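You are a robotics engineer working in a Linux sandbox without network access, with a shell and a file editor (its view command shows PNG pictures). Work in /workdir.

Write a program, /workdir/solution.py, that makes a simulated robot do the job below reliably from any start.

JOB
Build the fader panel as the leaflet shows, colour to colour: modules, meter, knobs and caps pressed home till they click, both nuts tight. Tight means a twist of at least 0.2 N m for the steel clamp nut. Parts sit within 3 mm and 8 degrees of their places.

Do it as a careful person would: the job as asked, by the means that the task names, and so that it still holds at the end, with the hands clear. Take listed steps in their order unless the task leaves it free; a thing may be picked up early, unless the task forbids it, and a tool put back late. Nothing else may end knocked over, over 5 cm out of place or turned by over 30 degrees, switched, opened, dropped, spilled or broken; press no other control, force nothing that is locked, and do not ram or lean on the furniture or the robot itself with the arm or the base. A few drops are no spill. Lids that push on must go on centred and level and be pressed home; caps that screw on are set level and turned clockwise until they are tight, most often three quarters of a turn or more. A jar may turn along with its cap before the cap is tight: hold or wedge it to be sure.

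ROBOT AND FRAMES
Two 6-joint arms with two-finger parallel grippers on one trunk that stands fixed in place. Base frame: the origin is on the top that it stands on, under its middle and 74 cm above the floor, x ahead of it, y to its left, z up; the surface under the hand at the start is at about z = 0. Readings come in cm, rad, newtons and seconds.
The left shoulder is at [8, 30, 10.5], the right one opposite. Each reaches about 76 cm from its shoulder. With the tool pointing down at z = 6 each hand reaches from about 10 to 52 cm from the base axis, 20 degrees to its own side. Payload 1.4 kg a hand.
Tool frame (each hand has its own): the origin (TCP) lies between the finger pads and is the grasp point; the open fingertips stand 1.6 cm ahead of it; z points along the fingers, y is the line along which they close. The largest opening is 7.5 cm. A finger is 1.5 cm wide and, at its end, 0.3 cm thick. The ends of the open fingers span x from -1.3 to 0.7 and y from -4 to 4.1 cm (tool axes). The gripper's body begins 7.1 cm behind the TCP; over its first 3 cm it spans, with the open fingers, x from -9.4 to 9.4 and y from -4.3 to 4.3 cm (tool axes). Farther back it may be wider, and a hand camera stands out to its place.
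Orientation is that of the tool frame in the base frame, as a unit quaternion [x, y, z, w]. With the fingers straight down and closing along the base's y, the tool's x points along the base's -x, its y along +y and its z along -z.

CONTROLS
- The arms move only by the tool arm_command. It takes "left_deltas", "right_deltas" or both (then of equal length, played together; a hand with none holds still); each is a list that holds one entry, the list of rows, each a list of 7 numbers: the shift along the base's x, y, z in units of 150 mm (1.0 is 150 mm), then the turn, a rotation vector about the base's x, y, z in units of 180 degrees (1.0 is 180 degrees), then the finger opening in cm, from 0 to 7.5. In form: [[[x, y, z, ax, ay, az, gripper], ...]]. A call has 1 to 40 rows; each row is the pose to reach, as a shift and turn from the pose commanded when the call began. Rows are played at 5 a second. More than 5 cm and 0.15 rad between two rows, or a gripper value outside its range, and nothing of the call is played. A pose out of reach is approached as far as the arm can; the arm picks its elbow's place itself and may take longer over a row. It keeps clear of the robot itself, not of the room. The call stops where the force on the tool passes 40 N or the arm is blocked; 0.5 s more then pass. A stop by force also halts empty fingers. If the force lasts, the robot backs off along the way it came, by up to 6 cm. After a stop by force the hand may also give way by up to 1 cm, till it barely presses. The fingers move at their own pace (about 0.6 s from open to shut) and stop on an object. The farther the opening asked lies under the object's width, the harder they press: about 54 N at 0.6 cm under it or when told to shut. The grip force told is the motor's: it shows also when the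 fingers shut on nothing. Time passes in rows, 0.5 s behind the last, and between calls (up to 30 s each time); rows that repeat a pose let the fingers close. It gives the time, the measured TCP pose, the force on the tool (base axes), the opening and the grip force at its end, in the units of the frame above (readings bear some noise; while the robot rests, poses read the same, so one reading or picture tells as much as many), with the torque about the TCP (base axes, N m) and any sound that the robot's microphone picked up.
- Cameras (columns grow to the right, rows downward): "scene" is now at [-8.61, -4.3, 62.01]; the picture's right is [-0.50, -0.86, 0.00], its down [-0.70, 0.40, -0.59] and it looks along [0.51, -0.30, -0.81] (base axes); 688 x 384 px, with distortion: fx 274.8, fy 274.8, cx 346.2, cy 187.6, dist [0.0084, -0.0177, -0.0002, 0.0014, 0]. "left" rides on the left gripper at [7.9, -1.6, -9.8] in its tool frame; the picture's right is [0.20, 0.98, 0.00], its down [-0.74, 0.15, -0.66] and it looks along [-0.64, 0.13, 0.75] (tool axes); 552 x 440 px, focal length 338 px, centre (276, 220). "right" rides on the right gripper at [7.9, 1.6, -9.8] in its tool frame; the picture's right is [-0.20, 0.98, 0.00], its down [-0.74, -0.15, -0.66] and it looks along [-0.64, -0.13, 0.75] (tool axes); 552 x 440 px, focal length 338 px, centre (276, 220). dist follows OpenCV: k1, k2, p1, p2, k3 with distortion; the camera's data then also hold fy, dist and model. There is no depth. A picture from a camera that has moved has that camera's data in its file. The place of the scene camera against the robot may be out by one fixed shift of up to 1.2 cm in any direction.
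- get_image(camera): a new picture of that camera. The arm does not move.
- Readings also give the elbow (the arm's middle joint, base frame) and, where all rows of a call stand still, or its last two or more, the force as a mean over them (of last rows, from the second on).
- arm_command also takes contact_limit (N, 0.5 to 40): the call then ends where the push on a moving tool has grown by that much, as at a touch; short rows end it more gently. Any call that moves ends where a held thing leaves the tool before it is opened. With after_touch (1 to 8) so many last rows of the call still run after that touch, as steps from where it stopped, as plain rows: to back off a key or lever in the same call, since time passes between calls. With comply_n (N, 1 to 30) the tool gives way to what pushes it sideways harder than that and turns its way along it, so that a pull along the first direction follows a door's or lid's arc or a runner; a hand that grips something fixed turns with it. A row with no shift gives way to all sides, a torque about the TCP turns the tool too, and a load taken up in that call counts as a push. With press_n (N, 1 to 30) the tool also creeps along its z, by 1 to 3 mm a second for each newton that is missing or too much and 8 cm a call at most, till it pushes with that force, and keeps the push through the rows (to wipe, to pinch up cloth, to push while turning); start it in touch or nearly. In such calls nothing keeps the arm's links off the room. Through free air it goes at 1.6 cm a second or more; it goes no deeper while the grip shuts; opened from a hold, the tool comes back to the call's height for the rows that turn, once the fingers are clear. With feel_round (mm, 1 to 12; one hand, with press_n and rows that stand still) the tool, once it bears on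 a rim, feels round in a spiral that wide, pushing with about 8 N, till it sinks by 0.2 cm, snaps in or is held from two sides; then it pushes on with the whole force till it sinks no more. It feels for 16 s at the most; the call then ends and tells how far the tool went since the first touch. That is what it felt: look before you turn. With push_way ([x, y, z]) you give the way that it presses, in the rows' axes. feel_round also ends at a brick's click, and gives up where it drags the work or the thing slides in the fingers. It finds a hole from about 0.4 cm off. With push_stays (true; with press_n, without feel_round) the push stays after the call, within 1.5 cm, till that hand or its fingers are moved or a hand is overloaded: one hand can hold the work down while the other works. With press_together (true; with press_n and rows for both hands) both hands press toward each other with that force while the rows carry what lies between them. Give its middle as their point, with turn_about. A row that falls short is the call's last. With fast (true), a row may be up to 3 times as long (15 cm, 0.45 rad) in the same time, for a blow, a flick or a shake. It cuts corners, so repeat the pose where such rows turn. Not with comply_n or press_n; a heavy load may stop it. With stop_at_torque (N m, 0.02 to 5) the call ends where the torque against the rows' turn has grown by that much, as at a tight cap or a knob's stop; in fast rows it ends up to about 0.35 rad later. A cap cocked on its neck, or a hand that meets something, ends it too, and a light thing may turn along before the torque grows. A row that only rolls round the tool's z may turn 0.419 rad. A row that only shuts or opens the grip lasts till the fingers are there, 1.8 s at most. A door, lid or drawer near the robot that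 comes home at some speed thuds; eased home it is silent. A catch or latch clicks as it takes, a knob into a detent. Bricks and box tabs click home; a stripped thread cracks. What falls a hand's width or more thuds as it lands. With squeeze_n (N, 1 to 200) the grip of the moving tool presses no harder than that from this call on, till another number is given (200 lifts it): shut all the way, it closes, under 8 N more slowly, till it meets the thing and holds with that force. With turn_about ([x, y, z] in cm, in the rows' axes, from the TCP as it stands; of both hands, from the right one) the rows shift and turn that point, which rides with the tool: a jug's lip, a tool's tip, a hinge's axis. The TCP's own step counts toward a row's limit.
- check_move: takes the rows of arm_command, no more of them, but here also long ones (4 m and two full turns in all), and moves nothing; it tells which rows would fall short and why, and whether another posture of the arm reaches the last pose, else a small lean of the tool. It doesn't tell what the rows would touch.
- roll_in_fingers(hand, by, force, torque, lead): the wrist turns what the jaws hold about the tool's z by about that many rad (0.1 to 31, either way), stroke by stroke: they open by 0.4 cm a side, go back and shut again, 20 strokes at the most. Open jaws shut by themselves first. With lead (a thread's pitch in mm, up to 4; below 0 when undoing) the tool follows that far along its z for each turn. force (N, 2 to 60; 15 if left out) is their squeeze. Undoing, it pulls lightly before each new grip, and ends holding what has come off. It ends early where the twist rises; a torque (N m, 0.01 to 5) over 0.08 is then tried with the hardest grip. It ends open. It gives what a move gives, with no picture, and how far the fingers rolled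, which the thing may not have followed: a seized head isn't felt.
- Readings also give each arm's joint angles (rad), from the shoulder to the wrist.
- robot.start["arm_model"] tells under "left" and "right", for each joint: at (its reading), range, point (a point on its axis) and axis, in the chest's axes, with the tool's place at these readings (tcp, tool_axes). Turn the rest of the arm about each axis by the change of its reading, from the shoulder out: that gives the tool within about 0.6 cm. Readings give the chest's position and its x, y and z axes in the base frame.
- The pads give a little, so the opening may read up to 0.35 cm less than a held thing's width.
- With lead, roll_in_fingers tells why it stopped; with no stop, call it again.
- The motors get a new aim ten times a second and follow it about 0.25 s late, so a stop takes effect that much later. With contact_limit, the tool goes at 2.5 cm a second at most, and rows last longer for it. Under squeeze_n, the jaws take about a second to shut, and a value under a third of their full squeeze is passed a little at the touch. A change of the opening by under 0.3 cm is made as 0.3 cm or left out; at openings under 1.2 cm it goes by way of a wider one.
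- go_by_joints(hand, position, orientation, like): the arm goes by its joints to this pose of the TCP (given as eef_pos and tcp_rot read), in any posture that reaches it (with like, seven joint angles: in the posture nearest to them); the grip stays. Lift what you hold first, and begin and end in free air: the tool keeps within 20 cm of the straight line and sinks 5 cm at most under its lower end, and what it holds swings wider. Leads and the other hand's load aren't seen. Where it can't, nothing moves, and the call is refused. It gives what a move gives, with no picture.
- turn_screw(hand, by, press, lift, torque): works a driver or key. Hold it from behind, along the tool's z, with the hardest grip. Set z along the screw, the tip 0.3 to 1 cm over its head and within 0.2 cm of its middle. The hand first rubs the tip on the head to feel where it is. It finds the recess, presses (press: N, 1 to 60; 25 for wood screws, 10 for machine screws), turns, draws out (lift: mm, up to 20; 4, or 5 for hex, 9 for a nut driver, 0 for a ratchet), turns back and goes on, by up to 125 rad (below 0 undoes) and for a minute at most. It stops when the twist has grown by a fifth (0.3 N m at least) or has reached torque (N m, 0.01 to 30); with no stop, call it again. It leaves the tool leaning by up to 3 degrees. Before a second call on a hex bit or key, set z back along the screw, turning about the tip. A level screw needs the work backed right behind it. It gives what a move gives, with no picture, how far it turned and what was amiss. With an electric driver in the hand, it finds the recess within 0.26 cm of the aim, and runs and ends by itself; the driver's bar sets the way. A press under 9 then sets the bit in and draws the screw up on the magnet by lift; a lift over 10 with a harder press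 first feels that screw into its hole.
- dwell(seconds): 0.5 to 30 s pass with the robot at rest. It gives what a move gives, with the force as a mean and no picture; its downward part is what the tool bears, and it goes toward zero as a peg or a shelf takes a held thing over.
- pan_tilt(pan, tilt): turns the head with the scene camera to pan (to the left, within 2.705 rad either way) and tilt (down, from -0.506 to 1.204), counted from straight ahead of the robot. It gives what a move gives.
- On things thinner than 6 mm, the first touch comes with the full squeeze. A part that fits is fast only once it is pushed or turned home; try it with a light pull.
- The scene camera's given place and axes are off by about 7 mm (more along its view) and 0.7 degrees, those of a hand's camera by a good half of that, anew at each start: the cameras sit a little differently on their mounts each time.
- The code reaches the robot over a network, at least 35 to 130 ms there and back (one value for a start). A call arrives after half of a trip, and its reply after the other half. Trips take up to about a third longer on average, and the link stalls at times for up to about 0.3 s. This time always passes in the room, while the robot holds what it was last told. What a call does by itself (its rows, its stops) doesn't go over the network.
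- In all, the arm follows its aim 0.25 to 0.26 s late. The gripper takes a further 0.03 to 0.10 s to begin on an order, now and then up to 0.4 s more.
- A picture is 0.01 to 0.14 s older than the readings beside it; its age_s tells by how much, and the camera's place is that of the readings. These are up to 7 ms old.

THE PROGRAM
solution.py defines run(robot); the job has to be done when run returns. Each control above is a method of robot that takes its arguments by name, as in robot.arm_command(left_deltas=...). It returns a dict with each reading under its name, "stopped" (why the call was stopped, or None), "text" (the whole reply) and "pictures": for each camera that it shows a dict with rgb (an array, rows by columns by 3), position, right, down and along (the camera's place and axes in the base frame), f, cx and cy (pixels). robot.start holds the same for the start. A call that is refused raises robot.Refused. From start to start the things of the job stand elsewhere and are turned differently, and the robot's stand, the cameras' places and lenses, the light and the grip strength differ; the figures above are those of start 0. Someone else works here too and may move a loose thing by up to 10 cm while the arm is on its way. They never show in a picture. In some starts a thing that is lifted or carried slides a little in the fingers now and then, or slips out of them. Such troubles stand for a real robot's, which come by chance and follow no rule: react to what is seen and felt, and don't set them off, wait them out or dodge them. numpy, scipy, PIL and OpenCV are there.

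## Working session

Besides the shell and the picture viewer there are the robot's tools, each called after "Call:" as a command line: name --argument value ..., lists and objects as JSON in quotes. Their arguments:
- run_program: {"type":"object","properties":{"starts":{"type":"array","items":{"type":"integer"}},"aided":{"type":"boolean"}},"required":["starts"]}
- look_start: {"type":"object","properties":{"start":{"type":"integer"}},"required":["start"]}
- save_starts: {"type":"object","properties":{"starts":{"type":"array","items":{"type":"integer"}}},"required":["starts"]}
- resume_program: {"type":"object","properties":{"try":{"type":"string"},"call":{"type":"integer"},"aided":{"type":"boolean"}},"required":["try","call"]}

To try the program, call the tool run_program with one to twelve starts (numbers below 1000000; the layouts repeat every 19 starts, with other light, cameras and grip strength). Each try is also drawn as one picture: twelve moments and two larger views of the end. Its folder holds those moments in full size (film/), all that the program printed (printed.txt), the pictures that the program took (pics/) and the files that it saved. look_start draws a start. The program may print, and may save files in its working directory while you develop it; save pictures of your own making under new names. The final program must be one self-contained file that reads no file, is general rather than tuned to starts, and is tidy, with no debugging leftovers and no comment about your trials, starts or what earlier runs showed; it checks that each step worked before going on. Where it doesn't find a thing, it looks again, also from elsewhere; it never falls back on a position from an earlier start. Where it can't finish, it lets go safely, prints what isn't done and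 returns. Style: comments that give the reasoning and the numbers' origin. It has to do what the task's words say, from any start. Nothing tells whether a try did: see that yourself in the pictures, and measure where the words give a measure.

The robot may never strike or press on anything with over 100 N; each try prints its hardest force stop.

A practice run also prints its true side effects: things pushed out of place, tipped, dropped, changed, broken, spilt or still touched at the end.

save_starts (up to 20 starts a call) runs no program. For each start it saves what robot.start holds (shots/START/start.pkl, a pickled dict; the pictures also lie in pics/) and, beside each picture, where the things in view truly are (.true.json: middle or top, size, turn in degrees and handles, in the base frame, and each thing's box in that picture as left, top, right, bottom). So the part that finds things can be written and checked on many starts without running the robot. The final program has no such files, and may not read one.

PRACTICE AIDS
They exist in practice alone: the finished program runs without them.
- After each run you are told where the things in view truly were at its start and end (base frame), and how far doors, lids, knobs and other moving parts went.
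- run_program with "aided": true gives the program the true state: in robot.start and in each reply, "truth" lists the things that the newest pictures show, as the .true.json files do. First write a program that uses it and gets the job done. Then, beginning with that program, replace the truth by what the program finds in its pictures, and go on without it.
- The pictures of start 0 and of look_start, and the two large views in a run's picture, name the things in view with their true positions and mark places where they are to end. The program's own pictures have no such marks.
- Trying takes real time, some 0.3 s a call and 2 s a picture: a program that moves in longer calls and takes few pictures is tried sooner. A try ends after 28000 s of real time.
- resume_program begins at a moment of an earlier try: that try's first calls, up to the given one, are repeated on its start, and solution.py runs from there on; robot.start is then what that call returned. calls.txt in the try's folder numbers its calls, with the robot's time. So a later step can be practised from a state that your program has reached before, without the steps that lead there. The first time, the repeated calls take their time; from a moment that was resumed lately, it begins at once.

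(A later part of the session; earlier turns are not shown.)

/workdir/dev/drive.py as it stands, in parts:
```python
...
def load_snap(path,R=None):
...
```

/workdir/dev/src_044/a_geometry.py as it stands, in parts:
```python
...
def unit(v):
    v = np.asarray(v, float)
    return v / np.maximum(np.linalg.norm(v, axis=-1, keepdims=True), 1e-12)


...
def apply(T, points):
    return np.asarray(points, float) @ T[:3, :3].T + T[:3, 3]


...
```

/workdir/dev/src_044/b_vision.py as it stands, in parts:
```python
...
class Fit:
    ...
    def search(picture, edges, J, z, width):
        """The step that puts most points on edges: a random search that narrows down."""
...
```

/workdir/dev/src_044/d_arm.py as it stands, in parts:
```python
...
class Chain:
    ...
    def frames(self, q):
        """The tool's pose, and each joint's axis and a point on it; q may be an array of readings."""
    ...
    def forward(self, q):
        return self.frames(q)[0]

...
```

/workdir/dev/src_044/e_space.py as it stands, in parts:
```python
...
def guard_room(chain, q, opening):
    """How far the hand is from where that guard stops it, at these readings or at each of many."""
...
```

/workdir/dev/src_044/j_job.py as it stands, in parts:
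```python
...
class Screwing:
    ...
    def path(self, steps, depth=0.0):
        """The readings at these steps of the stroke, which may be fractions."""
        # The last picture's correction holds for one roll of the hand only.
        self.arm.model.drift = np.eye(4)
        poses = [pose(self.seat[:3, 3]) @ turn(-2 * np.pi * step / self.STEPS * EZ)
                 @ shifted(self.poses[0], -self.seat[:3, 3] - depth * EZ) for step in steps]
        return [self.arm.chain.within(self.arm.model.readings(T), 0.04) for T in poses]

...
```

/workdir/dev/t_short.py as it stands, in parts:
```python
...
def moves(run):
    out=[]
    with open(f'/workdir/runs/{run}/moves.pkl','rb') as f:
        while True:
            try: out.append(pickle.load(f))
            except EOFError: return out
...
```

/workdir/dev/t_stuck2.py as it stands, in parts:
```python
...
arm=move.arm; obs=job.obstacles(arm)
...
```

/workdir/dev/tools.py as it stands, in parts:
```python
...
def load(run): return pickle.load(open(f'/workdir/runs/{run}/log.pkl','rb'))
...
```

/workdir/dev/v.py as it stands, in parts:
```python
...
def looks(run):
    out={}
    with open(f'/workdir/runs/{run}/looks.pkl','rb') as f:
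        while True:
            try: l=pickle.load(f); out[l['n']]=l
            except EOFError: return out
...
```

```bash
cd /workdir; cat dev/t_stuck2.py; cat > dev/t_g8.py <<'E'
from drive import *
import re,glob
def loads(p):
    out=[]
    with open(p,'rb') as f:
        while True:
            try: out.append(pickle.load(f))
            except EOFError: return out
def parts(chain,q,opening):
    T, axes, (foot, shoulder, elbow, *_) = chain.frames(q)
    finger = FINGER_SPHERES + (0, opening / 2, 0, 0)
    spheres = np.r_[finger, finger * (1, -1, 1, 1), HAND_SPHERES * (1, -np.sign(chain.foot[1]), 1, 1)]
    centres=apply(T,spheres[:,:3])
    foot, outward, up = foot * (1, 1, 0), unit((shoulder - foot) * (1, 1, 0)), unit(elbow - shoulder)
    other = chain.foot * (1, -1, 0)
    capsules = [(np.zeros(3), 70 * EZ, 0.3), (np.zeros(3), 4 * EZ, 4.6),
                *((at + (1.5, -8.3, z), 16.6 * EY, 1.7) for at in (foot, other) for z in (0.5, 2, 3.5, 5)),
                (other + 10.6 * EZ, 25 * EZ, 3.0),
                (foot + 10.6 * EZ - outward, 3 * outward, 4.1),
                (shoulder + 1.8 * up - 2.6 * np.cross(np.cross(EZ, outward), up), 24 * up, 4.8)]
    out=[]
    for k,(end, along, radius) in enumerate(capsules):
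        share = np.clip(((centres - end) * along).sum(-1) / (along * along).sum(-1), 0, 1)
        d = np.linalg.norm(centres - end - share[..., None] * along, axis=-1)-spheres[:,3]-radius
        out.append((round(d.min(),1),k,int(d.argmin())))
    return sorted(out)[:2]
if __name__=='__main__':
  for run in sorted(glob.glob('/workdir/runs/04[234]_start*')):
    if not os.path.exists(run+'/moves.pkl'): continue
    lines=[l for l in open(run+'/dev.txt') if 'would meet' in l]
    if not lines: continue
    job=load_snap(sorted(glob.glob(run+'/snap_*'))[0]); M=loads(run+'/moves.pkl'); L=loads(run+'/looks.pkl'); last=-9
    for l in lines:
        n=int(l.split()[0]); m=[m for m in M if m['n']<n][-1]; arm=job.arms[m['hand']=='right']
        if n-last<3: last=n; continue
        last=n
        op=[k for k in L if k['hand']==m['hand'] and k['n']<=n][-1]['opening']
        T=arm.chain.forward(m['q1'])
        print(run[-11:],n,m['hand'][0],'other' if 'other arm' in l else 'body',re.search(r'short by (\S+)',l)[1],'q',m['q1'].round(2),'tcp',T[:3,3].round(1),'op',op,parts(arm.chain,m['q1'],3.2),round(guard_room(arm.chain,m['aims'][-1],3.2),1))
E
cd dev; python t_g8.py
```

```text
import sys; sys.path[:0]=['/workdir/dev','/workdir/src']
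from drive import *
import base
run,n,colour,kind=sys.argv[1:5]
job=load_snap(f'/workdir/runs/{run}/snap_{n}.pkl')

kind=KINDS[kind]; colour=None if colour=='None' else colour
part=[p for st in STEPS for p in st if p[0] is kind and p[1]==colour][0]
home=job.bench.console@flat_pose(part[2],part[3],kind.seat)
thing=[t for t in job.bench.all_of(kind,colour) if not t.seated][0]
t=time.time(); move=job.planner.plan(thing,home); print("plan",time.time()-t)
arm=move.arm; obs=job.obstacles(arm)
q0=move.hover; print(move.down, move.opening, np.degrees(np.arcsin(move.pick[2,:2])), guard_room(arm.chain,arm.model.readings(move.pick),move.opening))
print(arm.hand,move.cost,move.direct,move.pick[:3,3],'q',q0,'from',arm.here)
def parts(q,opening):
    points,pad=hand_points(round(opening,1)); read,_,joints=arm.chain.frames(q)
    joints=apply(arm.model.base,joints[2:4]); forearm=joints[0]+np.linspace(0,1,4)[:,None]*(joints[1]-joints[0])
    P=apply(arm.model.tool(q),points)
    per=[(round(float((s.clearance(P)-pad).min()),2),i) for i,s in enumerate(obs.solids)]
    return sorted(per)[:3], round(obs.clearance(forearm,4.5,8.0),2), round(float(guard_room(arm.chain,q,opening)),2)
for h in (0,):
    q=raised(arm,q0,h) if h else q0
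    print(h,q,arm.model.tool(q)[:3,3],arm.model.tool(q)[:3,2],parts(q,move.opening))
print([ (a.hand,a.parked,a.q) for a in job.arms])
t=time.time(); legs=plan_way(arm,q0,move.opening,*job.surroundings(arm)); print('plan_way',time.time()-t)
for leg in legs or []:
    print('leg')
    for q in leg: print('  ',q,arm.model.tool(q)[:3,3],parts(q,move.opening))
/044_start1 543 l other 1.2 q [1.33 0.91 0.61 1.31 1.47 1.28] tcp [ 12.7 -22.9  11.1] op 7.5 [(3.8, 10, 23), (4.1, 9, 0)] 0.3
/044_start1 554 r body 0.7 q [ 0.57 -0.22  2.32  1.37  1.56  0.65] tcp [ 12.5 -22.5   7.5] op 7.5 [(1.4, 11, 12), (2.2, 5, 9)] 0.4
/044_start1 563 l body 0.5 q [1.3  0.75 1.15 0.86 1.28 1.26] tcp [ 11.5 -22.5   6.4] op 3.25 [(1.0, 9, 2), (1.5, 8, 2)] 0.1
/044_start1 577 l other 0.4 q [1.28 0.82 0.96 1.04 1.24 1.14] tcp [ 11.8 -22.2   8.4] op 7.46 [(2.0, 9, 9), (2.4, 8, 0)] 1.5
/044_start1 583 l other 0.5 q [1.3  0.68 1.23 0.84 1.33 1.38] tcp [ 11.8 -21.9   7.4] op 7.5 [(1.4, 9, 2), (1.9, 8, 0)] 1.3
/044_start1 586 l body 0.7 q [1.31 0.68 1.23 0.82 1.33 1.38] tcp [ 11.7 -22.2   7.4] op 2.65 [(1.3, 9, 2), (1.9, 8, 0)] -0.1
/044_start1 599 l other 0.3 q [1.28 0.82 0.95 1.05 1.24 1.12] tcp [ 11.8 -22.1   8.3] op 7.5 [(2.0, 9, 9), (2.5, 8, 0)] 1.6
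/044_start1 605 l other 0.5 q [1.31 0.68 1.23 0.83 1.33 1.4 ] tcp [ 11.6 -22.    7.5] op 7.48 [(1.3, 9, 2), (1.8, 8, 0)] 1.3
/044_start1 608 l body 1.2 q [1.31 0.68 1.23 0.83 1.33 1.39] tcp [ 11.6 -22.    7.4] op 2.72 [(1.2, 9, 2), (1.8, 8, 0)] -0.1
/044_start1 621 l other 0.7 q [1.3  0.7  1.18 0.87 1.31 1.33] tcp [ 11.8 -22.    7.7] op 7.5 [(1.6, 9, 2), (2.1, 8, 0)] 1.4
/044_start1 624 l body 0.4 q [1.31 0.7  1.2  0.84 1.31 1.34] tcp [ 11.4 -22.2   7.2] op 2.74 [(1.0, 9, 2), (1.5, 8, 0)] -0.1
044_start10 1088 l body 0.6 q [ 1.98 -0.32  2.05  1.23  1.51 -0.55] tcp [-0.5 11.5 13.2] op 7.5 [(2.8, 0, 19), (7.0, 11, 23)] 3.3
/044_start3 1530 r body 0.9 q [ 1.45 -0.55  2.37  1.26  1.75  1.48] tcp [  6.3 -15.5   8.1] op 7.48 [(2.4, 5, 10), (3.1, 4, 9)] 1.5
/044_start3 1535 r body 1.3 q [ 1.46 -0.5   2.52  1.08  1.74  1.49] tcp [  6.1 -15.4   3.7] op 3.48 [(1.2, 5, 14), (1.7, 4, 10)] 0.7
/044_start3 1556 r body 1.5 q [ 2.22 -0.25  2.43  1.16  1.81 -0.87] tcp [  4.6 -16.3   5.3] op 3.48 [(1.5, 5, 2), (1.8, 4, 2)] 0.7
/044_start3 1571 r body 0.9 q [ 1.46 -0.53  2.37  1.26  1.74  1.48] tcp [  6.1 -15.4   8. ] op 7.48 [(2.4, 5, 10), (3.2, 4, 9)] 1.6
/044_start3 1576 r body 1.3 q [ 1.47 -0.5   2.53  1.07  1.74  1.49] tcp [  6.  -15.3   3.7] op 3.48 [(1.2, 5, 14), (1.7, 4, 14)] 0.8
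/044_start3 1592 r body 0.7 q [ 2.21 -0.29  2.33  1.27  1.79 -0.88] tcp [  4.3 -16.    8. ] op 7.48 [(2.6, 5, 0), (3.1, 4, 0)] 1.8
/044_start3 1596 r body 0.5 q [ 2.19 -0.28  2.46  1.13  1.8  -0.9 ] tcp [  4.9 -16.2   4.8] op 3.48 [(1.4, 5, 2), (1.5, 4, 2)] 0.7
```

```bash
cd /workdir; f(){ awk -v a=$2 -v b=$3 '$1>=a && $1<=b' runs/$1/dev.txt | grep -v "  look \| aim \| at pick" | sed "s/{'size': [^}]*\], 'yaw'/{'yaw'/" | cut -c1-150 | awk '!(/truth/ && $4$5$6==p){print} /truth/{p=$4$5$6}'; echo ----; }; f 044_start11 760 1058; f 044_start6 1177 1327
```

```text
767 1354s  ## dip knob [0.05 0.08 0.01] 0.01 [-0.3  -0.28  0.31] [-1.7 -3.   1.2] 0.0
768 1356s    ! arm_command None ['heard: snap']
769 1356s  ## firm knob [-0.01 -0.02 -0.78] -0.78 [-0.75  0.04  0.34] [ 3.6  4.5 12.6]
771 1357s  ## home knob right [-0.02 -0.02  0.07] 0.07 [-0.62 -0.08  0.29] cam [ 0.    0.05 -0.06] 0.0
775 1360s  confirm red knob 0.77 56 [-0.01 -0.02  0.08] [ 0.47 -0.66 -0.03]
775 1360s ===== yellow knob cpu 172
775 1360s   truth [([46.4, 46.3, 0.9], {'yaw': 169.0, 'tilt': 0})]
775 1360s  plan yellow knob [46.   45.58  0.76] 0 0.07 True ('left', True, 0.0, 0, 3.2)
780 1374s  plan yellow knob [46.02 45.51  0.92] 0 0.03 True ('left', True, 0.0, 0, 3.2)
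785 1380s  gripped 1.49 1.6
790 1387s    ! arm_command None ['heard: thud']
790 1387s DROP yellow knob [39.11 12.59 11.44]
791 1388s TROUBLE the yellow knob has left the fingers
791 1388s  inspect [39.22 12.53  4.74]
794 1392s   truth [([45.5, 21.4, 1.8], {'yaw': -124.0, 'tilt': 90})]
794 1392s  plan yellow knob [45.86 20.05  1.79] 90 0.36 False ('left', False, 7.9, 36, 2.3)
797 1402s  plan yellow knob [45.02 20.64  1.9 ] 90 0.3 True ('right', False, 14.2, 38, 3.256505285428533)
803 1426s  plan yellow knob [45.12 20.55  1.8 ] 90 0.24 True ('left', False, 19.7, 0, 3.26)
809 1446s  plan yellow knob [45.17 20.53  1.82] 90 0.18 True ('left', False, 19.6, 0, 3.26)
813 1453s  gripped 1.64 1.66
819 1462s  lay down at [39.1  23.14  1.8 ] 90 16.1
825 1468s   truth [([39.2, 24.1, 1.8], {'yaw': -160.0, 'tilt': 90})]
825 1468s  plan yellow knob [38.77 23.18  1.87] 90 0.18 False ('left', False, 19.5, 0, 3.26)
827 1477s  plan yellow knob [38.82 23.15  1.87] 90 0.16 False ('left', False, 10.0, 24, 3.09804101094029)
830 1488s  plan yellow knob [38.86 23.33  1.9 ] 90 0.15 True ('left', False, 10.0, 24, 3.09804101094029)
833 1498s  plan yellow knob [38.81 23.29  1.84] 90 0.1 True ('left', False, 9.9, 24, 3.09804101094029)
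840 1508s TROUBLE the fingers didn't get the yellow knob as planned
840 1508s  inspect [38.81 23.29  1.84]
843 1514s  plan yellow knob [38.74 23.29  1.9 ] 90 0.17 False ('left', False, 19.7, 6, 3.26)
846 1524s  plan yellow knob [38.79 23.33  1.87] 90 0.16 False ('left', False, 12.0, 24, 2.69804101094029)
849 1537s  plan yellow knob [38.87 23.37  1.9 ] 90 0.15 True ('left', False, 11.9, 24, 2.69804101094029)
852 1548s  plan yellow knob [38.87 23.37  1.9 ] 90 0.15 True ('left', False, 11.8, 24, 2.69804101094029)
852 1548s  plan yellow knob [38.87 23.37  1.9 ] 90 0.15 True ('left', False, 19.7, 6, 3.26)
855 1563s  plan yellow knob [38.79 23.23  1.86] 90 0.19 True ('left', False, 19.5, 6, 3.26)
859 1572s  gripped 1.64 1.66
863 1578s  lay down at [39.1  23.14  1.79] 90 16.0
870 1585s   truth [([39.3, 24.0, 1.8], {'yaw': -160.0, 'tilt': 90})]
870 1585s  plan yellow knob [38.88 23.19  1.9 ] 90 0.17 False ('left', False, 19.5, 0, 3.26)
872 1594s  plan yellow knob [38.85 23.07  1.86] 90 0.16 False ('left', False, 19.5, 0, 3.26)
875 1608s  plan yellow knob [38.9  23.2   1.89] 90 0.16 True ('left', False, 19.9, 0, 3.26)
878 1621s  plan yellow knob [38.92 23.09  1.86] 90 0.19 True ('left', False, 19.5, 0, 3.26)
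882 1630s  gripped 1.64 1.66
887 1636s  lay down at [39.1  23.14  1.8 ] 91 16.0
893 1642s  plan yellow knob [38.87 23.2   1.9 ] 90 0.18 False ('left', False, 19.5, 0, 3.26)
895 1651s  plan yellow knob [38.88 23.13  1.84] 90 0.18 False ('left', False, 19.5, 0, 3.26)
898 1663s  plan yellow knob [38.85 23.27  1.88] 90 0.18 True ('left', False, 19.8, 6, 3.26)
901 1676s  plan yellow knob [38.79 23.11  1.84] 90 0.17 True ('left', False, 19.5, 6, 3.26)
905 1686s  gripped 1.64 1.66
911 1694s  lay down at [39.1  23.14  1.79] 90 16.0
917 1700s   truth [([39.3, 24.1, 1.8], {'yaw': -160.0, 'tilt': 90})]
917 1700s  plan yellow knob [38.9  23.22  1.89] 90 0.15 False ('left', False, 19.5, 0, 3.26)
919 1709s  plan yellow knob [38.96 23.21  1.83] 90 0.18 False ('left', False, 19.5, 0, 3.26)
922 1721s  plan yellow knob [38.95 23.37  1.89] 90 0.17 True ('left', False, 19.8, 6, 3.26)
925 1734s  plan yellow knob [38.92 23.25  1.89] 90 0.16 True ('left', False, 19.5, 6, 3.26)
928 1742s  gripped 1.64 1.66
934 1750s  lay down at [39.1  23.14  1.79] 90 16.0
940 1755s   truth [([39.2, 24.0, 1.8], {'yaw': -160.0, 'tilt': 90})]
940 1755s  plan yellow knob [38.82 23.18  1.87] 90 0.18 False ('left', False, 19.5, 0, 3.26)
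942 1765s  plan yellow knob [38.84 23.12  1.88] 90 0.19 False ('left', False, 19.5, 0, 3.26)
945 1778s  plan yellow knob [38.85 23.3   1.89] 90 0.18 True ('left', False, 19.8, 6, 3.26)
948 1790s  plan yellow knob [38.83 23.17  1.86] 90 0.13 True ('left', False, 19.5, 6, 3.26)
954 1800s  gripped 1.64 1.66
960 1808s  lay down at [39.1  23.14  1.79] 90 16.0
966 1815s   truth [([39.3, 24.1, 1.8], {'yaw': -160.0, 'tilt': 90})]
966 1815s  plan yellow knob [38.85 23.16  1.88] 90 0.18 False ('left', False, 19.5, 0, 3.26)
968 1824s  plan yellow knob [38.86 23.14  1.85] 90 0.18 False ('left', False, 19.5, 0, 3.26)
971 1837s  plan yellow knob [38.87 23.32  1.91] 90 0.18 True ('left', False, 19.8, 6, 3.26)
974 1851s  plan yellow knob [38.8  23.16  1.86] 90 0.16 True ('left', False, 19.5, 6, 3.26)
977 1859s  gripped 1.64 1.66
983 1867s  lay down at [39.1  23.14  1.79] 90 16.0
989 1872s   truth [([39.2, 24.1, 1.8], {'yaw': -159.0, 'tilt': 90})]
989 1872s  plan yellow knob [38.77 23.23  1.88] 90 0.19 False ('left', False, 19.5, 0, 3.26)
991 1882s  plan yellow knob [38.9  23.28  1.84] 90 0.17 False ('left', False, 19.5, 0, 3.26)
994 1896s  plan yellow knob [38.83 23.35  1.9 ] 90 0.17 True ('left', False, 19.9, 12, 3.26)
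997 1909s  plan yellow knob [38.79 23.27  1.87] 90 0.17 True ('left', False, 19.5, 12, 3.26)
1001 1918s  gripped 1.64 1.66
1007 1926s  lay down at [39.1  23.14  1.78] 90 16.0
1013 1932s   truth [([38.7, 24.0, 1.8], {'yaw': -161.0, 'tilt': 90})]
1013 1932s  plan yellow knob [38.32 23.09  1.88] 90 0.18 False ('left', False, 19.5, 0, 3.26)
1015 1942s  plan yellow knob [38.4  23.1   1.86] 90 0.15 False ('left', False, 19.5, 0, 3.26)
1018 1954s  plan yellow knob [38.31 23.23  1.87] 90 0.15 True ('left', False, 19.8, 0, 3.26)
1021 1967s  plan yellow knob [38.33 23.18  1.9 ] 90 0.18 True ('left', False, 19.5, 0, 3.26)
1026 1977s  gripped 1.64 1.66
1031 1984s  lay down at [39.1  23.14  1.8 ] 90 16.0
1036 1989s   truth [([39.5, 24.1, 1.8], {'yaw': -160.0, 'tilt': 90})]
1036 1989s  plan yellow knob [39.   23.19  1.97] 90 0.22 False ('left', False, 11.0, 24, 3.59804101094029)
1039 1999s  plan yellow knob [39.06 23.14  1.81] 90 0.18 True ('left', False, 19.7, 18, 3.26)
1042 2011s  plan yellow knob [38.94 23.28  1.91] 90 0.15 True ('left', False, 19.5, 18, 3.26)
1046 2022s  gripped 1.64 1.66
1052 2031s  lay down at [39.1  23.14  1.78] 90 16.0
1058 2036s FAILED yellow knob [([39.2, 24.1, 1.8], {'yaw': -160.0, 'tilt': 90})]
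1058 2036s ===== after failure cpu 401
1058 2036s ===== blue knob cpu 401
1058 2036s   truth [([16.7, -14.4, 0.9], {'yaw': -31.0, 'tilt': 0})]
1058 2036s  plan blue knob [ 16.37 -15.34   0.76] 0 0.1 True ('left', True, 0.1, 0, 3.2)
----
1177 1877s  inspect [ 33.86 -17.55   1.5 ]
1177 1877s  inspect [ 33.86 -17.55   1.5 ]
1177 1877s   truth [([29.3, -15.8, 5.4], {'yaw': 0.0, 'tilt': 90})]
1177 1877s TROUBLE the blue fader cap is nowhere to be seen
1177 1877s TROUBLE given up
1177 1877s TROUBLE given up
1177 1877s TROUBLE given up
1177 1877s FAILED blue fader cap [([29.3, -15.8, 5.4], {'yaw': 0.0, 'tilt': 90})]
1177 1877s ===== after failure cpu 175
1177 1877s ===== green fader cap cpu 175
1177 1877s   truth [([46.1, -52.5, 1.7], {'yaw': 33.0, 'tilt': 0})]
1177 1877s  plan green fader cap [ 46.91 -53.41   1.63] 0 0.07 True ('right', True, 0.2, 6, 3.0)
1182 1888s  plan green fader cap [ 46.93 -53.62   1.73] 0 0.06 True ('right', True, 0.2, 6, 3.0)
1188 1894s  gripped 1.36 1.4
1193 1903s DROP green fader cap [ 27.97 -20.91  10.1 ]
1194 1904s TROUBLE the green fader cap has left the fingers
1194 1904s  inspect [ 28.06 -20.87   4.74]
1197 1909s  inspect [ 29.7  -24.97   1.5 ]
1200 1917s   truth [([26.5, -23.3, 5.1], {'yaw': 90.0, 'tilt': 180})]
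1200 1917s  plan green fader cap [ 27.1  -24.15   5.31] 180 0.34 False ('right', False, 24.4, 36, 3.5)
1203 1932s  plan green fader cap [ 27.1  -24.15   5.31] 180 0.34 False ('right', False, 24.0, 36, 3.5)
1203 1932s  plan green fader cap [ 27.1  -24.15   5.31] 180 0.34 False ('right', False, 24.7, 30, 3.5)
1206 1950s  plan green fader cap [ 27.1  -24.33   5.37] 180 0.28 False ('left', False, 24.2, 36, 4.0)
1209 1961s  plan green fader cap [ 27.1  -24.33   5.37] 180 0.28 False ('left', False, 24.2, 36, 4.0)
1215 1985s  plan green fader cap [ 27.01 -23.67   5.39] 90 0.33 True ('right', False, 9.0, 36, 4.0)
1220 2003s  plan green fader cap [ 27.01 -23.67   5.39] 90 0.33 True ('right', False, 8.8, 36, 4.0)
1220 2003s  plan green fader cap [ 27.01 -23.67   5.39] 90 0.33 True ('right', False, 10.0, 36, 4.0)
1222 2012s  plan green fader cap [ 27.01 -23.67   5.39] 90 0.33 True ('right', False, 10.0, 36, 4.0)
1222 2012s TROUBLE no sure way to take the green fader cap
1222 2012s  inspect [ 28.06 -20.87   4.74]
1225 2022s  inspect [ 27.14 -24.33   5.07]
1228 2031s  inspect [ 29.7  -24.97   1.5 ]
1231 2041s  inspect [ 28.06 -20.87   4.74]
1234 2049s  inspect [ 27.16 -24.29   5.06]
1237 2058s  inspect [ 29.7  -24.97   1.5 ]
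1240 2066s  inspect [ 28.06 -20.87   4.74]
1243 2075s  inspect [ 27.1  -24.28   5.06]
1246 2083s  inspect [ 29.7  -24.97   1.5 ]
1246 2083s  sweep [ 28.06 -20.87   4.74]
1250 2093s     rest [ 3.  0.  0.  1.  7. 15.]
1265 2127s  plan green fader cap [ 27.17 -24.32   5.01] 180 0.5 True ('left', False, 25.1, 30, 3.5)
1270 2145s  plan green fader cap [ 27.14 -24.31   5.05] 90 0.45 True ('right', False, 14.0, 36, 3.5)
1275 2167s  plan green fader cap [ 27.14 -24.31   5.05] 90 0.45 True ('right', False, 14.0, 36, 3.5)
1275 2167s  plan green fader cap [ 27.14 -24.31   5.05] 90 0.45 True ('right', False, 21.7, 6, 3.0999999999999996)
1278 2183s  plan green fader cap [ 27.14 -24.34   5.09] 180 0.38 True ('left', False, 25.1, 30, 3.5)
1284 2206s  plan green fader cap [ 27.15 -24.29   5.06] 180 0.38 True ('left', False, 24.9, 30, 3.5)
1286 2219s    ! arm_command stopped in row 4 (left hand): the force on the tool passed its limit at 40 N (the readings are from after the stop); the c
1286 2219s TROUBLE the left arm was stopped: stopped in row 4 (left hand): the force on the tool passed its limit at 40 N (the readings are from after
1286 2219s  plan green fader cap [ 27.15 -24.29   5.06] 180 0.38 True ('left', False, 24.9, 30, 3.5)
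1289 2229s  plan green fader cap [ 27.14 -24.21   5.11] 180 0.36 True ('right', False, 24.8, 30, 3.5)
1294 2252s  plan green fader cap [ 27.11 -24.33   5.37] 180 0.34 True ('right', False, 24.1, 36, 3.5)
1303 2267s TROUBLE the fingers didn't get the green fader cap as planned
1303 2267s  inspect [ 27.11 -24.33   5.37]
1306 2273s  plan green fader cap [ 26.89 -24.75   6.28] 116 0.39 False ('left', False, 27.5, 45, 3.5)
1311 2292s  plan green fader cap [ 27.13 -24.22   5.13] 82 0.33 False ('right', False, 13.2, 18, 3.0999999999999996)
1316 2311s  plan green fader cap [ 27.13 -24.22   5.13] 82 0.33 False ('right', False, 13.1, 18, 3.0999999999999996)
1319 2322s  plan green fader cap [ 27.13 -24.22   5.13] 82 0.33 False ('right', False, 13.1, 18, 3.0999999999999996)
1319 2322s  plan green fader cap [ 27.13 -24.22   5.13] 82 0.33 False ('right', False, 14.3, 18, 3.0999999999999996)
1321 2332s  plan green fader cap [ 27.13 -24.22   5.13] 82 0.33 False ('right', False, 14.3, 18, 3.0999999999999996)
1321 2332s  plan green fader cap [ 27.13 -24.22   5.13] 82 0.33 False ('right', False, 15.9, 36, 3.5)
1324 2348s  plan green fader cap [ 27.13 -24.22   5.13] 82 0.33 False ('right', False, 15.9, 36, 3.5)
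1324 2348s  plan green fader cap [ 27.13 -24.22   5.13] 82 0.33 False ('right', False, 22.5, 12, 3.0999999999999996)
1327 2370s TROUBLE no sure way to take the green fader cap
1327 2370s FAILED green fader cap [([26.5, -23.3, 5.1], {'yaw': 90.0, 'tilt': 180})]
1327 2370s ===== after failure cpu 352
1327 2370s ===== red keycap cpu 352
1327 2370s   truth [([43.5, 3.5, 1.6], {'yaw': -90.0, 'tilt': 0})]
1327 2370s  plan red keycap [44.03  2.61  1.52] 0 0.04 True ('left', True, 0.5, 6, 3.5)
----
```

```bash
cd /workdir; grep -h -o "TROUBLE.*" runs/0{29,34,37,42,43}_start*/dev.txt | sed 's/\(red\|blue\|green\|yellow\) //' | cut -c1-70 | sort | uniq -c | sort -rn | head -40; ls runs/035*/ runs/036*/ /tmp/gfit*.pkl; cat dev/t_guard6.py | head -70
```

```text
     49 TROUBLE no free way for the right arm
     31 TROUBLE no sure way to take the knob
     29 TROUBLE the nut is nowhere to be seen
     16 TROUBLE the knob is nowhere to be seen
     13 TROUBLE the fingers aren't on the nut
      7 TROUBLE no sure way to take the fader cap
      6 TROUBLE the fingers didn't get the keycap as planned
      6 TROUBLE no sure way to take the keycap
      5 TROUBLE the right arm doesn't get there
      5 TROUBLE the fingers didn't get the nut as planned
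      5 TROUBLE the fingers didn't get the fader cap as planned
      4 TROUBLE the module is nowhere to be seen
      4 TROUBLE the module has left the fingers
      3 TROUBLE the knob sits too badly in the fingers
      3 TROUBLE the fingers didn't get the knob as planned
      2 TROUBLE the nut hasn't stayed in its place
      2 TROUBLE the nut doesn't go in
      2 TROUBLE the fader cap has left the fingers
      2 TROUBLE the clamp bar is nowhere to be seen
      1 TROUBLE the right arm was stopped: stopped in row 4 (right hand): the 
      1 TROUBLE the right arm was stopped: stopped in row 27 (right hand): the
      1 TROUBLE the right arm was stopped: stopped in row 2 (right hand): the 
      1 TROUBLE the nut sits too badly in the fingers
      1 TROUBLE the nut has shifted in the fingers
      1 TROUBLE the nut has left the fingers
      1 TROUBLE the meter has shifted in the fingers
      1 TROUBLE the meter has left the fingers
      1 TROUBLE the left arm was stopped: stopped in row 1 (left hand): the he
      1 TROUBLE the knob has shifted in the fingers
      1 TROUBLE the knob has left the fingers
      1 TROUBLE the keycap has shifted in the fingers
      1 TROUBLE the keycap has left the fingers
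      1 TROUBLE the fingers didn't get the module as planned
      1 TROUBLE the fingers didn't get the clamp bar as planned
      1 TROUBLE the fader cap isn't seen in the fingers
      1 TROUBLE the clamp bar has left the fingers
      1 TROUBLE the clamp bar doesn't go in
      1 TROUBLE in freeing the fader cap has left the fingers
/tmp/gfit.pkl
/tmp/gfit2.pkl
/tmp/gfit3.pkl

runs/035_start2/:
calls.txt
dev.txt
film.png
guard.pkl
printed.txt
solution.py

runs/035_start4/:
calls.txt
film.png
guard.pkl
printed.txt
solution.py

runs/036_start7/:
calls.txt
dev.txt
film.png
guard.pkl
printed.txt
solution.py
from t_guard4 import *
import t_guard4
a=lambda *v: np.array(v,float)
def seg(A,B):
    A,B=A[:,:2],B[:,:2]; t=np.clip(-(A*(B-A)).sum(1)/((B-A)**2).sum(1),0,1); return np.linalg.norm(A+t[:,None]*(B-A),axis=1)
for name,i,j in (('upper',1,2),('fore',2,3),('j4-5',3,4),('j5-6',4,5)):
    d=seg(PT[:,i],PT[:,j]); k=np.argsort(d)[:6]; print(name,d[k].round(1), [round(float(x),1) for x in dist(*pickle.load(open('/tmp/gfit2.pkl','rb')))[k]])
H=[('finger',a(*v)) for v in [(.3,.2,.6,.3),(-1.2,.3,.3,.4),(.3,.7,-1.7,.4),(.2,1.1,-3.6,.7),(-.2,1.6,-6.3,1.1),(-2.7,0.2,-2,1.1),(-3.5,.8,-3.8,1),(-3.1,1.2,-7,1.4),(-6.6,.3,-6.3,2.4)]]
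H+=[('pair',a(-10.1,5.2,-8.2,.5)),('pair',a(-.6,3.4,-8,.9))]
H+=[('one',a(*v)) for v in [(-9,0,-11.5,2.5),(8.1,2.3,-8.2,.8),(9.7,1.7,-10,.3),(7.5,1.7,-11.5,1.5),(7.5,1.5,-14,2),(-5,0,-13,3.3)]]
B=[('mast',a(0,0,0,0,0,4.4,5)),('mast',a(0,0,0,0,0,70,2.3)),('foot',a(0,0,0,1.5,8.2,5,2.7)),('sh',a(.4,0,10.5,1.4,0,.2,5.2)),('up',a(-.8,0,13.6,.2,.3,12.4,3.7))]
# pin what symmetry fixes
pins=np.zeros(4*len(H)+7*len(B),bool); o=4*len(H)
for i,cs in enumerate([(0,1,2,3,4),(0,1,2,3,4,5),(1,2),(1,4,5),(1,3,4)]):
    for c in cs: pins[o+7*i+c]=True
p=pack(H,B)
for i,c in ((3,5),(4,3),(4,4)): p[o+7*i+c]=0
def res(x,soft):
    q=p.copy(); q[~pins]=x; return np.r_[dist(*unpack(q,H,B),soft),0.25*(x-p[~pins])]
x=p[~pins]
for soft in (.15,.05): x=least_squares(res,x,args=(soft,),loss='soft_l1',f_scale=.3,max_nfev=14,diff_step=None).x
p[~pins]=x; H,B=unpack(p.round(1),H,B); show(H,B); pickle.dump((H,B),open('/tmp/gfit3.pkl','wb'))
```

```bash
cd /workdir; cat dev/t_guard4.py; sed -n 1,40p dev/t_guard3.py; cat dev/t_guard7.py
```

```text
import os; os.environ['OPENBLAS_NUM_THREADS']='1'
import pickle,numpy as np,sys
from scipy.optimize import least_squares
np.set_printoptions(precision=1,suppress=True,linewidth=200)
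D=pickle.load(open('/tmp/guard3.pkl','rb'))
T=np.array([d['Tm'] for d in D]); G=np.array([d['g'] for d in D]); PT=np.array([d['pts'] for d in D]); MAST=np.array([d['mast'] for d in D])
R,t=T[:,:3,:3],T[:,:3,3]
FOOT=np.array([6,-30,0.]); head=PT[:,2,:2]-PT[:,0,:2]
hd=PT[:,1,:2]-PT[:,0,:2]; hd/=np.linalg.norm(hd,axis=1)[:,None]
up=PT[:,2]-PT[:,1]; up/=np.linalg.norm(up,axis=1)[:,None]
side=np.c_[-hd[:,1],hd[:,0],0*G]; fw=np.cross(side,up)
RS=np.stack([np.c_[hd,0*G],side,np.tile([0,0,1.],(len(G),1))],axis=2); RU=np.stack([fw,side,up],axis=2)
def rbox(P,b):
    q=np.abs(P-b[:3])-np.abs(b[3:6]); return np.linalg.norm(np.maximum(q,0),axis=-1)+np.minimum(q.max(-1),0)-b[6]
def body(P,B,idx=slice(None)):
    """P: k,n,3"""
    out=[]
    for frame,b in B:
        if frame=='mast': L=P
        elif frame=='foot': L=P-FOOT
        elif frame=='sh': L=np.einsum('nji,knj->kni',RS[idx],P-FOOT)
        else: L=np.einsum('nji,knj->kni',RU[idx],P-PT[idx,1])
        out.append(rbox(L,b))
    return np.array(out)
def points(H,idx=slice(None)):
    P=[];r=[];o=[]
    for k,(mode,h) in enumerate(H):
        for s in ((1,-1) if mode in('finger','pair') else (1,)):
            l=np.c_[0*G[idx]+h[0],s*(h[1]+(G[idx]/2 if mode=='finger' else 0*G[idx])),0*G[idx]+h[2]]
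            P.append(np.einsum('nij,nj->ni',R[idx],l)+t[idx]); r.append(h[3]); o.append(k)
    return np.array(P),np.array(r),np.array(o)
def dist(H,B,soft=0,full=False):
    P,r,o=points(H); d=body(P,B)-r[None,:,None]
    if full: return d,o
    d=d.reshape(-1,len(G)); m=d.min(0)
    return m-soft*np.log(np.exp(-(d-m)/soft).sum(0)) if soft else m
def pack(H,B): return np.concatenate([h for _,h in H]+[b for _,b in B])
def unpack(p,H,B): return [(m,p[4*i:4*i+4]) for i,(m,_) in enumerate(H)],[(f,p[4*len(H)+7*i:][:7]) for i,(f,_) in enumerate(B)]
def fit(H,B,soft,iters=25,reg=0.15):
    p0=pack(H,B); p=p0.copy(); lam=1e-2
    def res(p):
        h,b=unpack(p,H,B); return dist(h,b,soft)
    def cost(r,p): return (2*0.09*(np.sqrt(1+r*r/0.09)-1)).sum()+reg**2*((p-p0)**2).sum()
    for it in range(iters):
        h,b=unpack(p,H,B); P,rad,o=points(h); d=body(P,b)-rad[None,:,None]; m=d.min((0,1)); w=np.exp(-(d-m)/soft); S=w.sum((0,1)); r=m-soft*np.log(S); w/=S
        J=np.zeros((len(G),len(p))); e=1e-3
        for i,(mode,v) in enumerate(h):
            for c in range(3):
                v2=v.copy(); v2[c]+=e; P2,_,_=points([(mode,v2)]); J[:,4*i+c]=(w[:,o==i]*(body(P2,b)-v[3]-d[:,o==i])).sum((0,1))/e
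            J[:,4*i+3]=-w[:,o==i].sum((0,1))
        for i,(f,v) in enumerate(b):
            for c in range(6):
                v2=v.copy(); v2[c]+=e; J[:,4*len(h)+7*i+c]=(w[i]*(body(P,[(f,v2)])[0]-rad[:,None]-d[i])).sum(0)/e
            J[:,4*len(h)+7*i+6]=-w[i].sum(0)
        W=1/np.sqrt(1+r*r/0.09); A=J.T@(J*W[:,None])+reg**2*np.eye(len(p)); g=J.T@(W*r)+reg**2*(p-p0); c0=cost(r,p)
        for _ in range(8):
            q=p-np.linalg.solve(A+lam*np.eye(len(p))*10,g)
            if cost(res(q),q)<c0: p=q; lam/=3; break
            lam*=5
        else: break
    return unpack(p,H,B)
def show(H,B):
    d,o=dist(H,B,full=True); m=d.min((0,1)); k=d.reshape(-1,len(G)).argmin(0); bi,hi=k//len(o),o[k%len(o)]
    for i,(mode,h) in enumerate(H): print(mode,h,(hi==i).sum())
    for i,(f,b) in enumerate(B): print(f,b,(bi==i).sum())
    for mast in (0,1): print(mast,np.percentile(m[MAST==mast],[0,1,5,25,50,75,95,99,100]).round(2).tolist())
if __name__=='__main__':
    a=lambda *v: np.array(v,float)
    H=[('finger',a(0,0,1,.5)),('finger',a(0,1,-3,1)),('finger',a(0,1.5,-6,1)),('finger',a(-5,0,-5,1)),('finger',a(-7,0,-7,1)),('pair',a(-8,4,-8,1)),('pair',a(0,4,-8,1)),('pair',a(-8,3,-12,1)),('pair',a(0,3,-12,1)),
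       ('one',a(8,3,-9,1)),('one',a(8,0,-9,1)),('one',a(8,3,-13,1)),('one',a(8,0,-13,1)),('one',a(-4.4,0,-15,3.5)),('one',a(-4.4,0,-20,3.5))]
    B=[('mast',a(0,0,0,2,2,5,4)),('mast',a(0,0,0,.5,.5,70,3)),('foot',a(0,0,0,3,9,5,1.5)),('sh',a(1,0,9,2,2,2,3)),('up',a(0,0,13,1,1,13,3))]
    for soft in (.5,.25,.1): H,B=fit(H,B,soft,15)
    show(H,B); pickle.dump((H,B),open('/tmp/gfit.pkl','wb'))
import os; os.environ['OPENBLAS_NUM_THREADS']='1'
import sys; sys.path[:0]=['/workdir/dev','/workdir/src']
from j_job import *
import pickle
def load():
    out=[]
    for run in ('035_start2','035_start4','036_start7'):
        data,chs=pickle.load(open(f'/workdir/runs/{run}/guard.pkl','rb'))
        for hand,mast,g,rows,t in data:
            g=7.5 if run<'036' else round(g,1); ch=chs[hand]; m=re.search(r"short: row (\d+).*?\(row \d+: the arm would meet the robot's body; short by ([\d.]+) cm and ([\d.]+)",t)
            if not m: continue
            k,s,a=int(m[1])-1,float(m[2]),float(m[3])
            if k<6 or s>1.0 or a>0.02: continue
            q=rows[k]+(rows[k-1]-rows[k])*s/0.606
            T,axes,pts=ch.frames(q); M=np.diag([1,-1,1,1.]) if hand=='left' else np.eye(4)
            out.append(dict(hand=hand,mast=mast,g=g,q=q,T=T,Tm=M@T@M,pts=apply(M,pts),old=guard_room(T,g),s=s))
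    return out
if __name__=='__main__':
    D=load(); pickle.dump(D,open('/tmp/guard3.pkl','wb'))
    for mast in (0,1):
        o=np.array([d['old'] for d in D if d['mast']==mast]); print(mast,len(o),np.percentile(o,[0,1,5,25,50,75,95,99,100]).round(2))
    for g in (1.5,2.5,3.2,4.5,7.5):
        o=np.array([d['old'] for d in D if d['g']==g]); print(g,len(o),np.percentile(o,[0,1,5,25,50,75,95,99,100]).round(2))
    for d in sorted(D,key=lambda d:-d['old'])[:25]: print(d['hand'],d['mast'],d['g'],d['q'].round(2),d['T'][:3,3].round(1),round(d['old'],1))
import sys; sys.path[:0]=['/workdir/dev','/workdir/src']
from j_job import *
import pickle,timeit
D=pickle.load(open('/tmp/guard3.pkl','rb')); _,chs=pickle.load(open('/workdir/runs/035_start2/guard.pkl','rb'))
for hand in ('left','right'):
  for mast in (0,1):
    S=[d for d in D if d['hand']==hand and d['mast']==mast]
    o=np.array([guard_room(chs[hand],d['q'],d['g']) for d in S]); print(hand,mast,np.percentile(o,[0,1,5,25,50,75,95,99,100]).round(2))
    low=np.array([d['T'][2,3]<6 for d in S]); print('   low',np.percentile(o[low],[0,1,5,25,50,75,95,99,100]).round(2))
S=[d for d in D if d['hand']=='right' and d['g']==7.5]; Q=np.array([d['q'] for d in S])
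print(np.abs(guard_room(chs['right'],Q,7.5)-[guard_room(chs['right'],q,7.5) for q in Q]).max(), timeit.timeit(lambda:guard_room(chs['right'],Q[0],7.5),number=1000),'ms',timeit.timeit(lambda:guard_room(chs['right'],Q,7.5),number=3)/3,len(Q))
```

```bash
cd /workdir/dev; cat > t_g9.py <<'E'
from t_g8 import *
D=pickle.load(open('/tmp/guard3.pkl','rb')); _,chs=pickle.load(open('/workdir/runs/035_start2/guard.pkl','rb'))
def centres(chain,q,opening):
    T=chain.forward(q); finger = FINGER_SPHERES + (0, opening / 2, 0, 0)
    s = np.r_[finger, finger * (1, -1, 1, 1), HAND_SPHERES * (1, -np.sign(chain.foot[1]), 1, 1)]
    return apply(T,s[:,:3]),s[:,3]
rows=[]
for d in D:
    ch=chs[d['hand']]; (r,k,i),_=parts(ch,d['q'],d['g'])
    if 2<=k<=9:
        c,rad=centres(ch,d['q'],d['g']); p=c[i]-ch.foot*(1,1,0); p[1]*=-np.sign(ch.foot[1]); rows.append((*p,rad[i],r,i,k))
R=np.array(rows); print(len(R))
for lo,hi in ((-15,-10),(-10,-7),(-7,-3),(-3,3),(3,7),(7,10),(10,15)):
    s=(R[:,1]>lo)&(R[:,1]<=hi); print(lo,hi,s.sum(),np.percentile(R[s,4],[0,10,50,90,100]) if s.any() else '')
print(R[np.argsort(-R[:,4])[:15]])
print(R[R[:,1]>8][np.argsort(R[R[:,1]>8,2])])
job=load_snap('/workdir/runs/044_start3/snap_1607.pkl'); M=loads('/workdir/runs/044_start3/moves.pkl')
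for n,op in ((1530,3.5),(1535,3.5),(1537,3.5),(1541,3.5),(1556,3.5),(1562,3.5),(1576,3.5),(1582,3.5),(1596,3.5),(1602,3.5)):
    m=[m for m in M if m['n']<n][-1]; ch=job.arms[1].chain
    (r,k,i),b=parts(ch,m['q1'],op); c,rad=centres(ch,m['q1'],op); print(n,r,k,i,c[i]-ch.foot*(1,1,0),rad[i],b,m['q1'],'aim',parts(ch,m['aims'][-1],op)[0],m['aims'][-1]-m['q1'])
print(ch.range)
E
python t_g9.py
```

```text
1011
-15 -10 189 [-0.9  -0.32  0.    0.4   1.2 ]
-10 -7 220 [-2.6 -0.4  0.   0.4  1.2]
-7 -3 87 [-1.5 -0.6  0.1  0.4  0.9]
-3 3 44 [-1.   -0.57 -0.05  0.3   0.5 ]
3 7 56 [-1.3  -0.8   0.25  0.5   1.1 ]
7 10 230 [-1.4 -0.5  0.2  0.5  1.4]
10 15 184 [-0.9  -0.1   0.2   0.57  1.  ]
[[  7.43   8.2    6.52   3.     1.4    8.     5.  ]
 [  0.12 -12.11   5.64   1.2    1.2   11.     5.  ]
 [  7.19  -7.55   6.62   3.     1.2   17.     5.  ]
 [  4.26   6.49   4.6    0.     1.1    9.     5.  ]
 [ -1.83 -12.64   6.9    3.     1.1   17.     5.  ]
 [  4.63   7.53   7.28   1.2    1.    11.     5.  ]
 [  1.14  12.15   4.35   1.2    1.     2.     5.  ]
 [  0.71 -11.92   6.08   1.2    1.    11.     5.  ]
 [  5.51  12.11   6.37   3.     1.     8.     5.  ]
 [  4.99   8.7    6.4    1.2    0.9    2.     5.  ]
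 [  1.9   11.7    6.76   1.2    0.9    2.     5.  ]
 [  1.62  12.05   5.81   1.2    0.9   11.     5.  ]
 [  5.15  -5.89   6.05   1.2    0.9    2.     5.  ]
 [  5.03   8.85   5.81   1.2    0.8   11.     5.  ]
 [  3.14  11.65   4.74   1.2    0.8    2.     5.  ]]
[[ 0.82 10.59 -0.49 ... -0.3   2.    2.  ]
 [ 3.98  9.17 -0.44 ... -0.1  11.    2.  ]
 [ 2.71 10.57 -0.36 ... -0.2   2.    2.  ]
 ...
 [ 3.69  8.13  8.69 ... -0.4  17.    5.  ]
 [ 3.92 10.25  8.88 ...  0.3   8.    5.  ]
 [ 2.32  9.27  9.05 ... -0.5   8.    5.  ]]
1530 2.3 5 10 [ 1.94 12.18  7.71] 0.8 (3.0, 4, 9) [ 1.45 -0.55  2.37  1.26  1.75  1.48] aim (1.4, 5, 10) [ 0.01  0.03  0.07 -0.07  0.01  0.02]
1535 1.0 5 14 [ 2.44 12.44  5.85] 1.6 (1.5, 4, 10) [ 1.46 -0.5   2.52  1.08  1.74  1.49] aim (0.6, 5, 15) [ 0.01  0.01  0.06 -0.07 -0.    0.01]
1537 1.1 5 14 [ 2.49 12.48  5.74] 1.6 (1.5, 4, 14) [ 1.46 -0.5   2.53  1.07  1.74  1.49] aim (0.6, 5, 12) [ 0.   -0.    0.06 -0.06 -0.   -0.  ]
1541 1.1 5 14 [ 2.45 12.55  5.62] 1.6 (1.5, 4, 14) [ 1.46 -0.5   2.53  1.06  1.74  1.49] aim (0.6, 5, 15) [ 0.01 -0.    0.05 -0.06 -0.   -0.  ]
1556 1.3 5 2 [-1.07 11.66  5.3 ] 1.2 (1.7, 4, 2) [ 2.22 -0.25  2.43  1.16  1.81 -0.87] aim (0.6, 5, 3) [-0.02  0.1   0.11 -0.17  0.08 -0.  ]
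1562 1.5 5 2 [-1.09 11.8   4.72] 1.2 (1.6, 4, 2) [ 2.22 -0.24  2.44  1.13  1.81 -0.87] aim (0.6, 5, 3) [-0.    0.08  0.1  -0.13  0.07  0.01]
1576 1.1 5 14 [ 2.34 12.52  5.81] 1.6 (1.6, 4, 14) [ 1.47 -0.5   2.53  1.07  1.74  1.49] aim (0.7, 5, 12) [ 0.    0.02  0.06 -0.07  0.01  0.01]
1582 1.2 5 14 [ 2.39 12.74  5.39] 1.6 (1.6, 4, 14) [ 1.46 -0.5   2.54  1.04  1.74  1.49] aim (0.6, 5, 12) [ 0.   -0.    0.04 -0.04  0.01 -0.01]
1596 1.2 5 2 [-0.75 11.76  4.76] 1.2 (1.4, 4, 2) [ 2.19 -0.28  2.46  1.13  1.8  -0.9 ] aim (0.6, 5, 3) [-0.04  0.04  0.1  -0.15  0.02 -0.05]
1602 1.7 4 2 [-0.98 12.12  4.12] 1.2 (1.7, 5, 2) [ 2.19 -0.27  2.47  1.08  1.8  -0.9 ] aim (0.6, 5, 3) [-0.04  0.05  0.08 -0.1   0.02 -0.04]
[[-2.58  3.02]
 [-1.54  2.06]
 [ 0.03  3.05]
 [-1.54  1.54]
 [ 0.03  3.11]
 [-2.06  2.06]]
```

```bash
cd /workdir/dev; cat >> t_g9.py <<'E'
print('-----')
from scipy.optimize import least_squares
C=[];Rr=[];other=[];W=[]
def add(ch,q,g,w,foot):
    c,rad=centres(ch,q,g); c=c-foot*(1,1,0); C.append(c); Rr.append(rad); W.append(w)
for d in D:
    ch=chs[d['hand']]; (r,k,i),_=parts(ch,d['q'],d['g'])
    if 2<=k<=5: add(ch,d['q'],d['g'],1,ch.foot)
for n in (1530,1535,1537,1541,1556,1562,1576,1582,1596,1602):
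    if n in (1530,1602): continue
    m=[m for m in M if m['n']<n][-1]; add(job.arms[1].chain,m['q1'],3.5,3,job.arms[1].chain.foot)
M1=loads('/workdir/runs/044_start1/moves.pkl'); j1=load_snap('/workdir/runs/044_start1/snap_633.pkl')
for n,op in ((563,3.2),(586,2.7),(590,2.7),(608,2.7),(612,2.7),(624,2.7),(628,2.7)):
    m=[m for m in M1 if m['n']<n][-1]; add(j1.arms[0].chain,m['q1'],op,3,j1.arms[1].chain.foot)
C,Rr,W=map(np.array,(C,Rr,W))
def dist(p):
    q=np.abs(C-(p[0],0,0))-p[1:4]; return (np.linalg.norm(np.maximum(q,0),axis=-1)+np.minimum(q.max(-1),0)-p[4]-Rr).min(1)
for p0 in ([1.5,0,8.3,5,1.7],[1.5,1.5,9.8,6.5,0.2]):
    p0=np.array(p0); print('start',np.percentile(dist(p0)[W==1],[0,1,10,50,90,99,100]),dist(p0)[W>1].round(1))
    p=least_squares(lambda p:dist(p)*W,p0,loss='soft_l1',f_scale=0.4).x
    print(p,np.percentile(dist(p)[W==1],[0,1,10,50,90,99,100]),dist(p)[W>1].round(1))
E
python t_g9.py | sed -n '/-----/,$p'
```

```text
-----
start [-2.59 -1.34 -0.44  0.08  0.47  0.93  1.42] [1.  1.1 1.1 1.3 1.4 1.1 1.2 1.2 1.  1.3 1.3 1.2 1.2 1.  1. ]
[0.25 1.27 8.32 5.13 1.74] [-2.9  -1.63 -0.55 -0.01  0.37  0.78  1.33] [0.7 0.7 0.7 0.4 0.5 0.7 0.7 0.5 0.9 1.2 1.2 1.1 1.1 0.9 0.9]
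start [-2.74 -1.61 -0.93 -0.34  0.29  0.71  1.23] [0.4 0.4 0.4 0.8 0.9 0.4 0.4 0.7 0.7 0.8 0.9 0.7 0.8 0.6 0.6]
[-222.38  224.      8.38    5.2     1.63] [-3.08 -1.6  -0.56 -0.01  0.37  0.79  1.33] [0.7 0.7 0.7 0.3 0.1 0.7 0.7 0.2 0.9 1.1 1.2 1.1 1.1 0.9 0.9]
```

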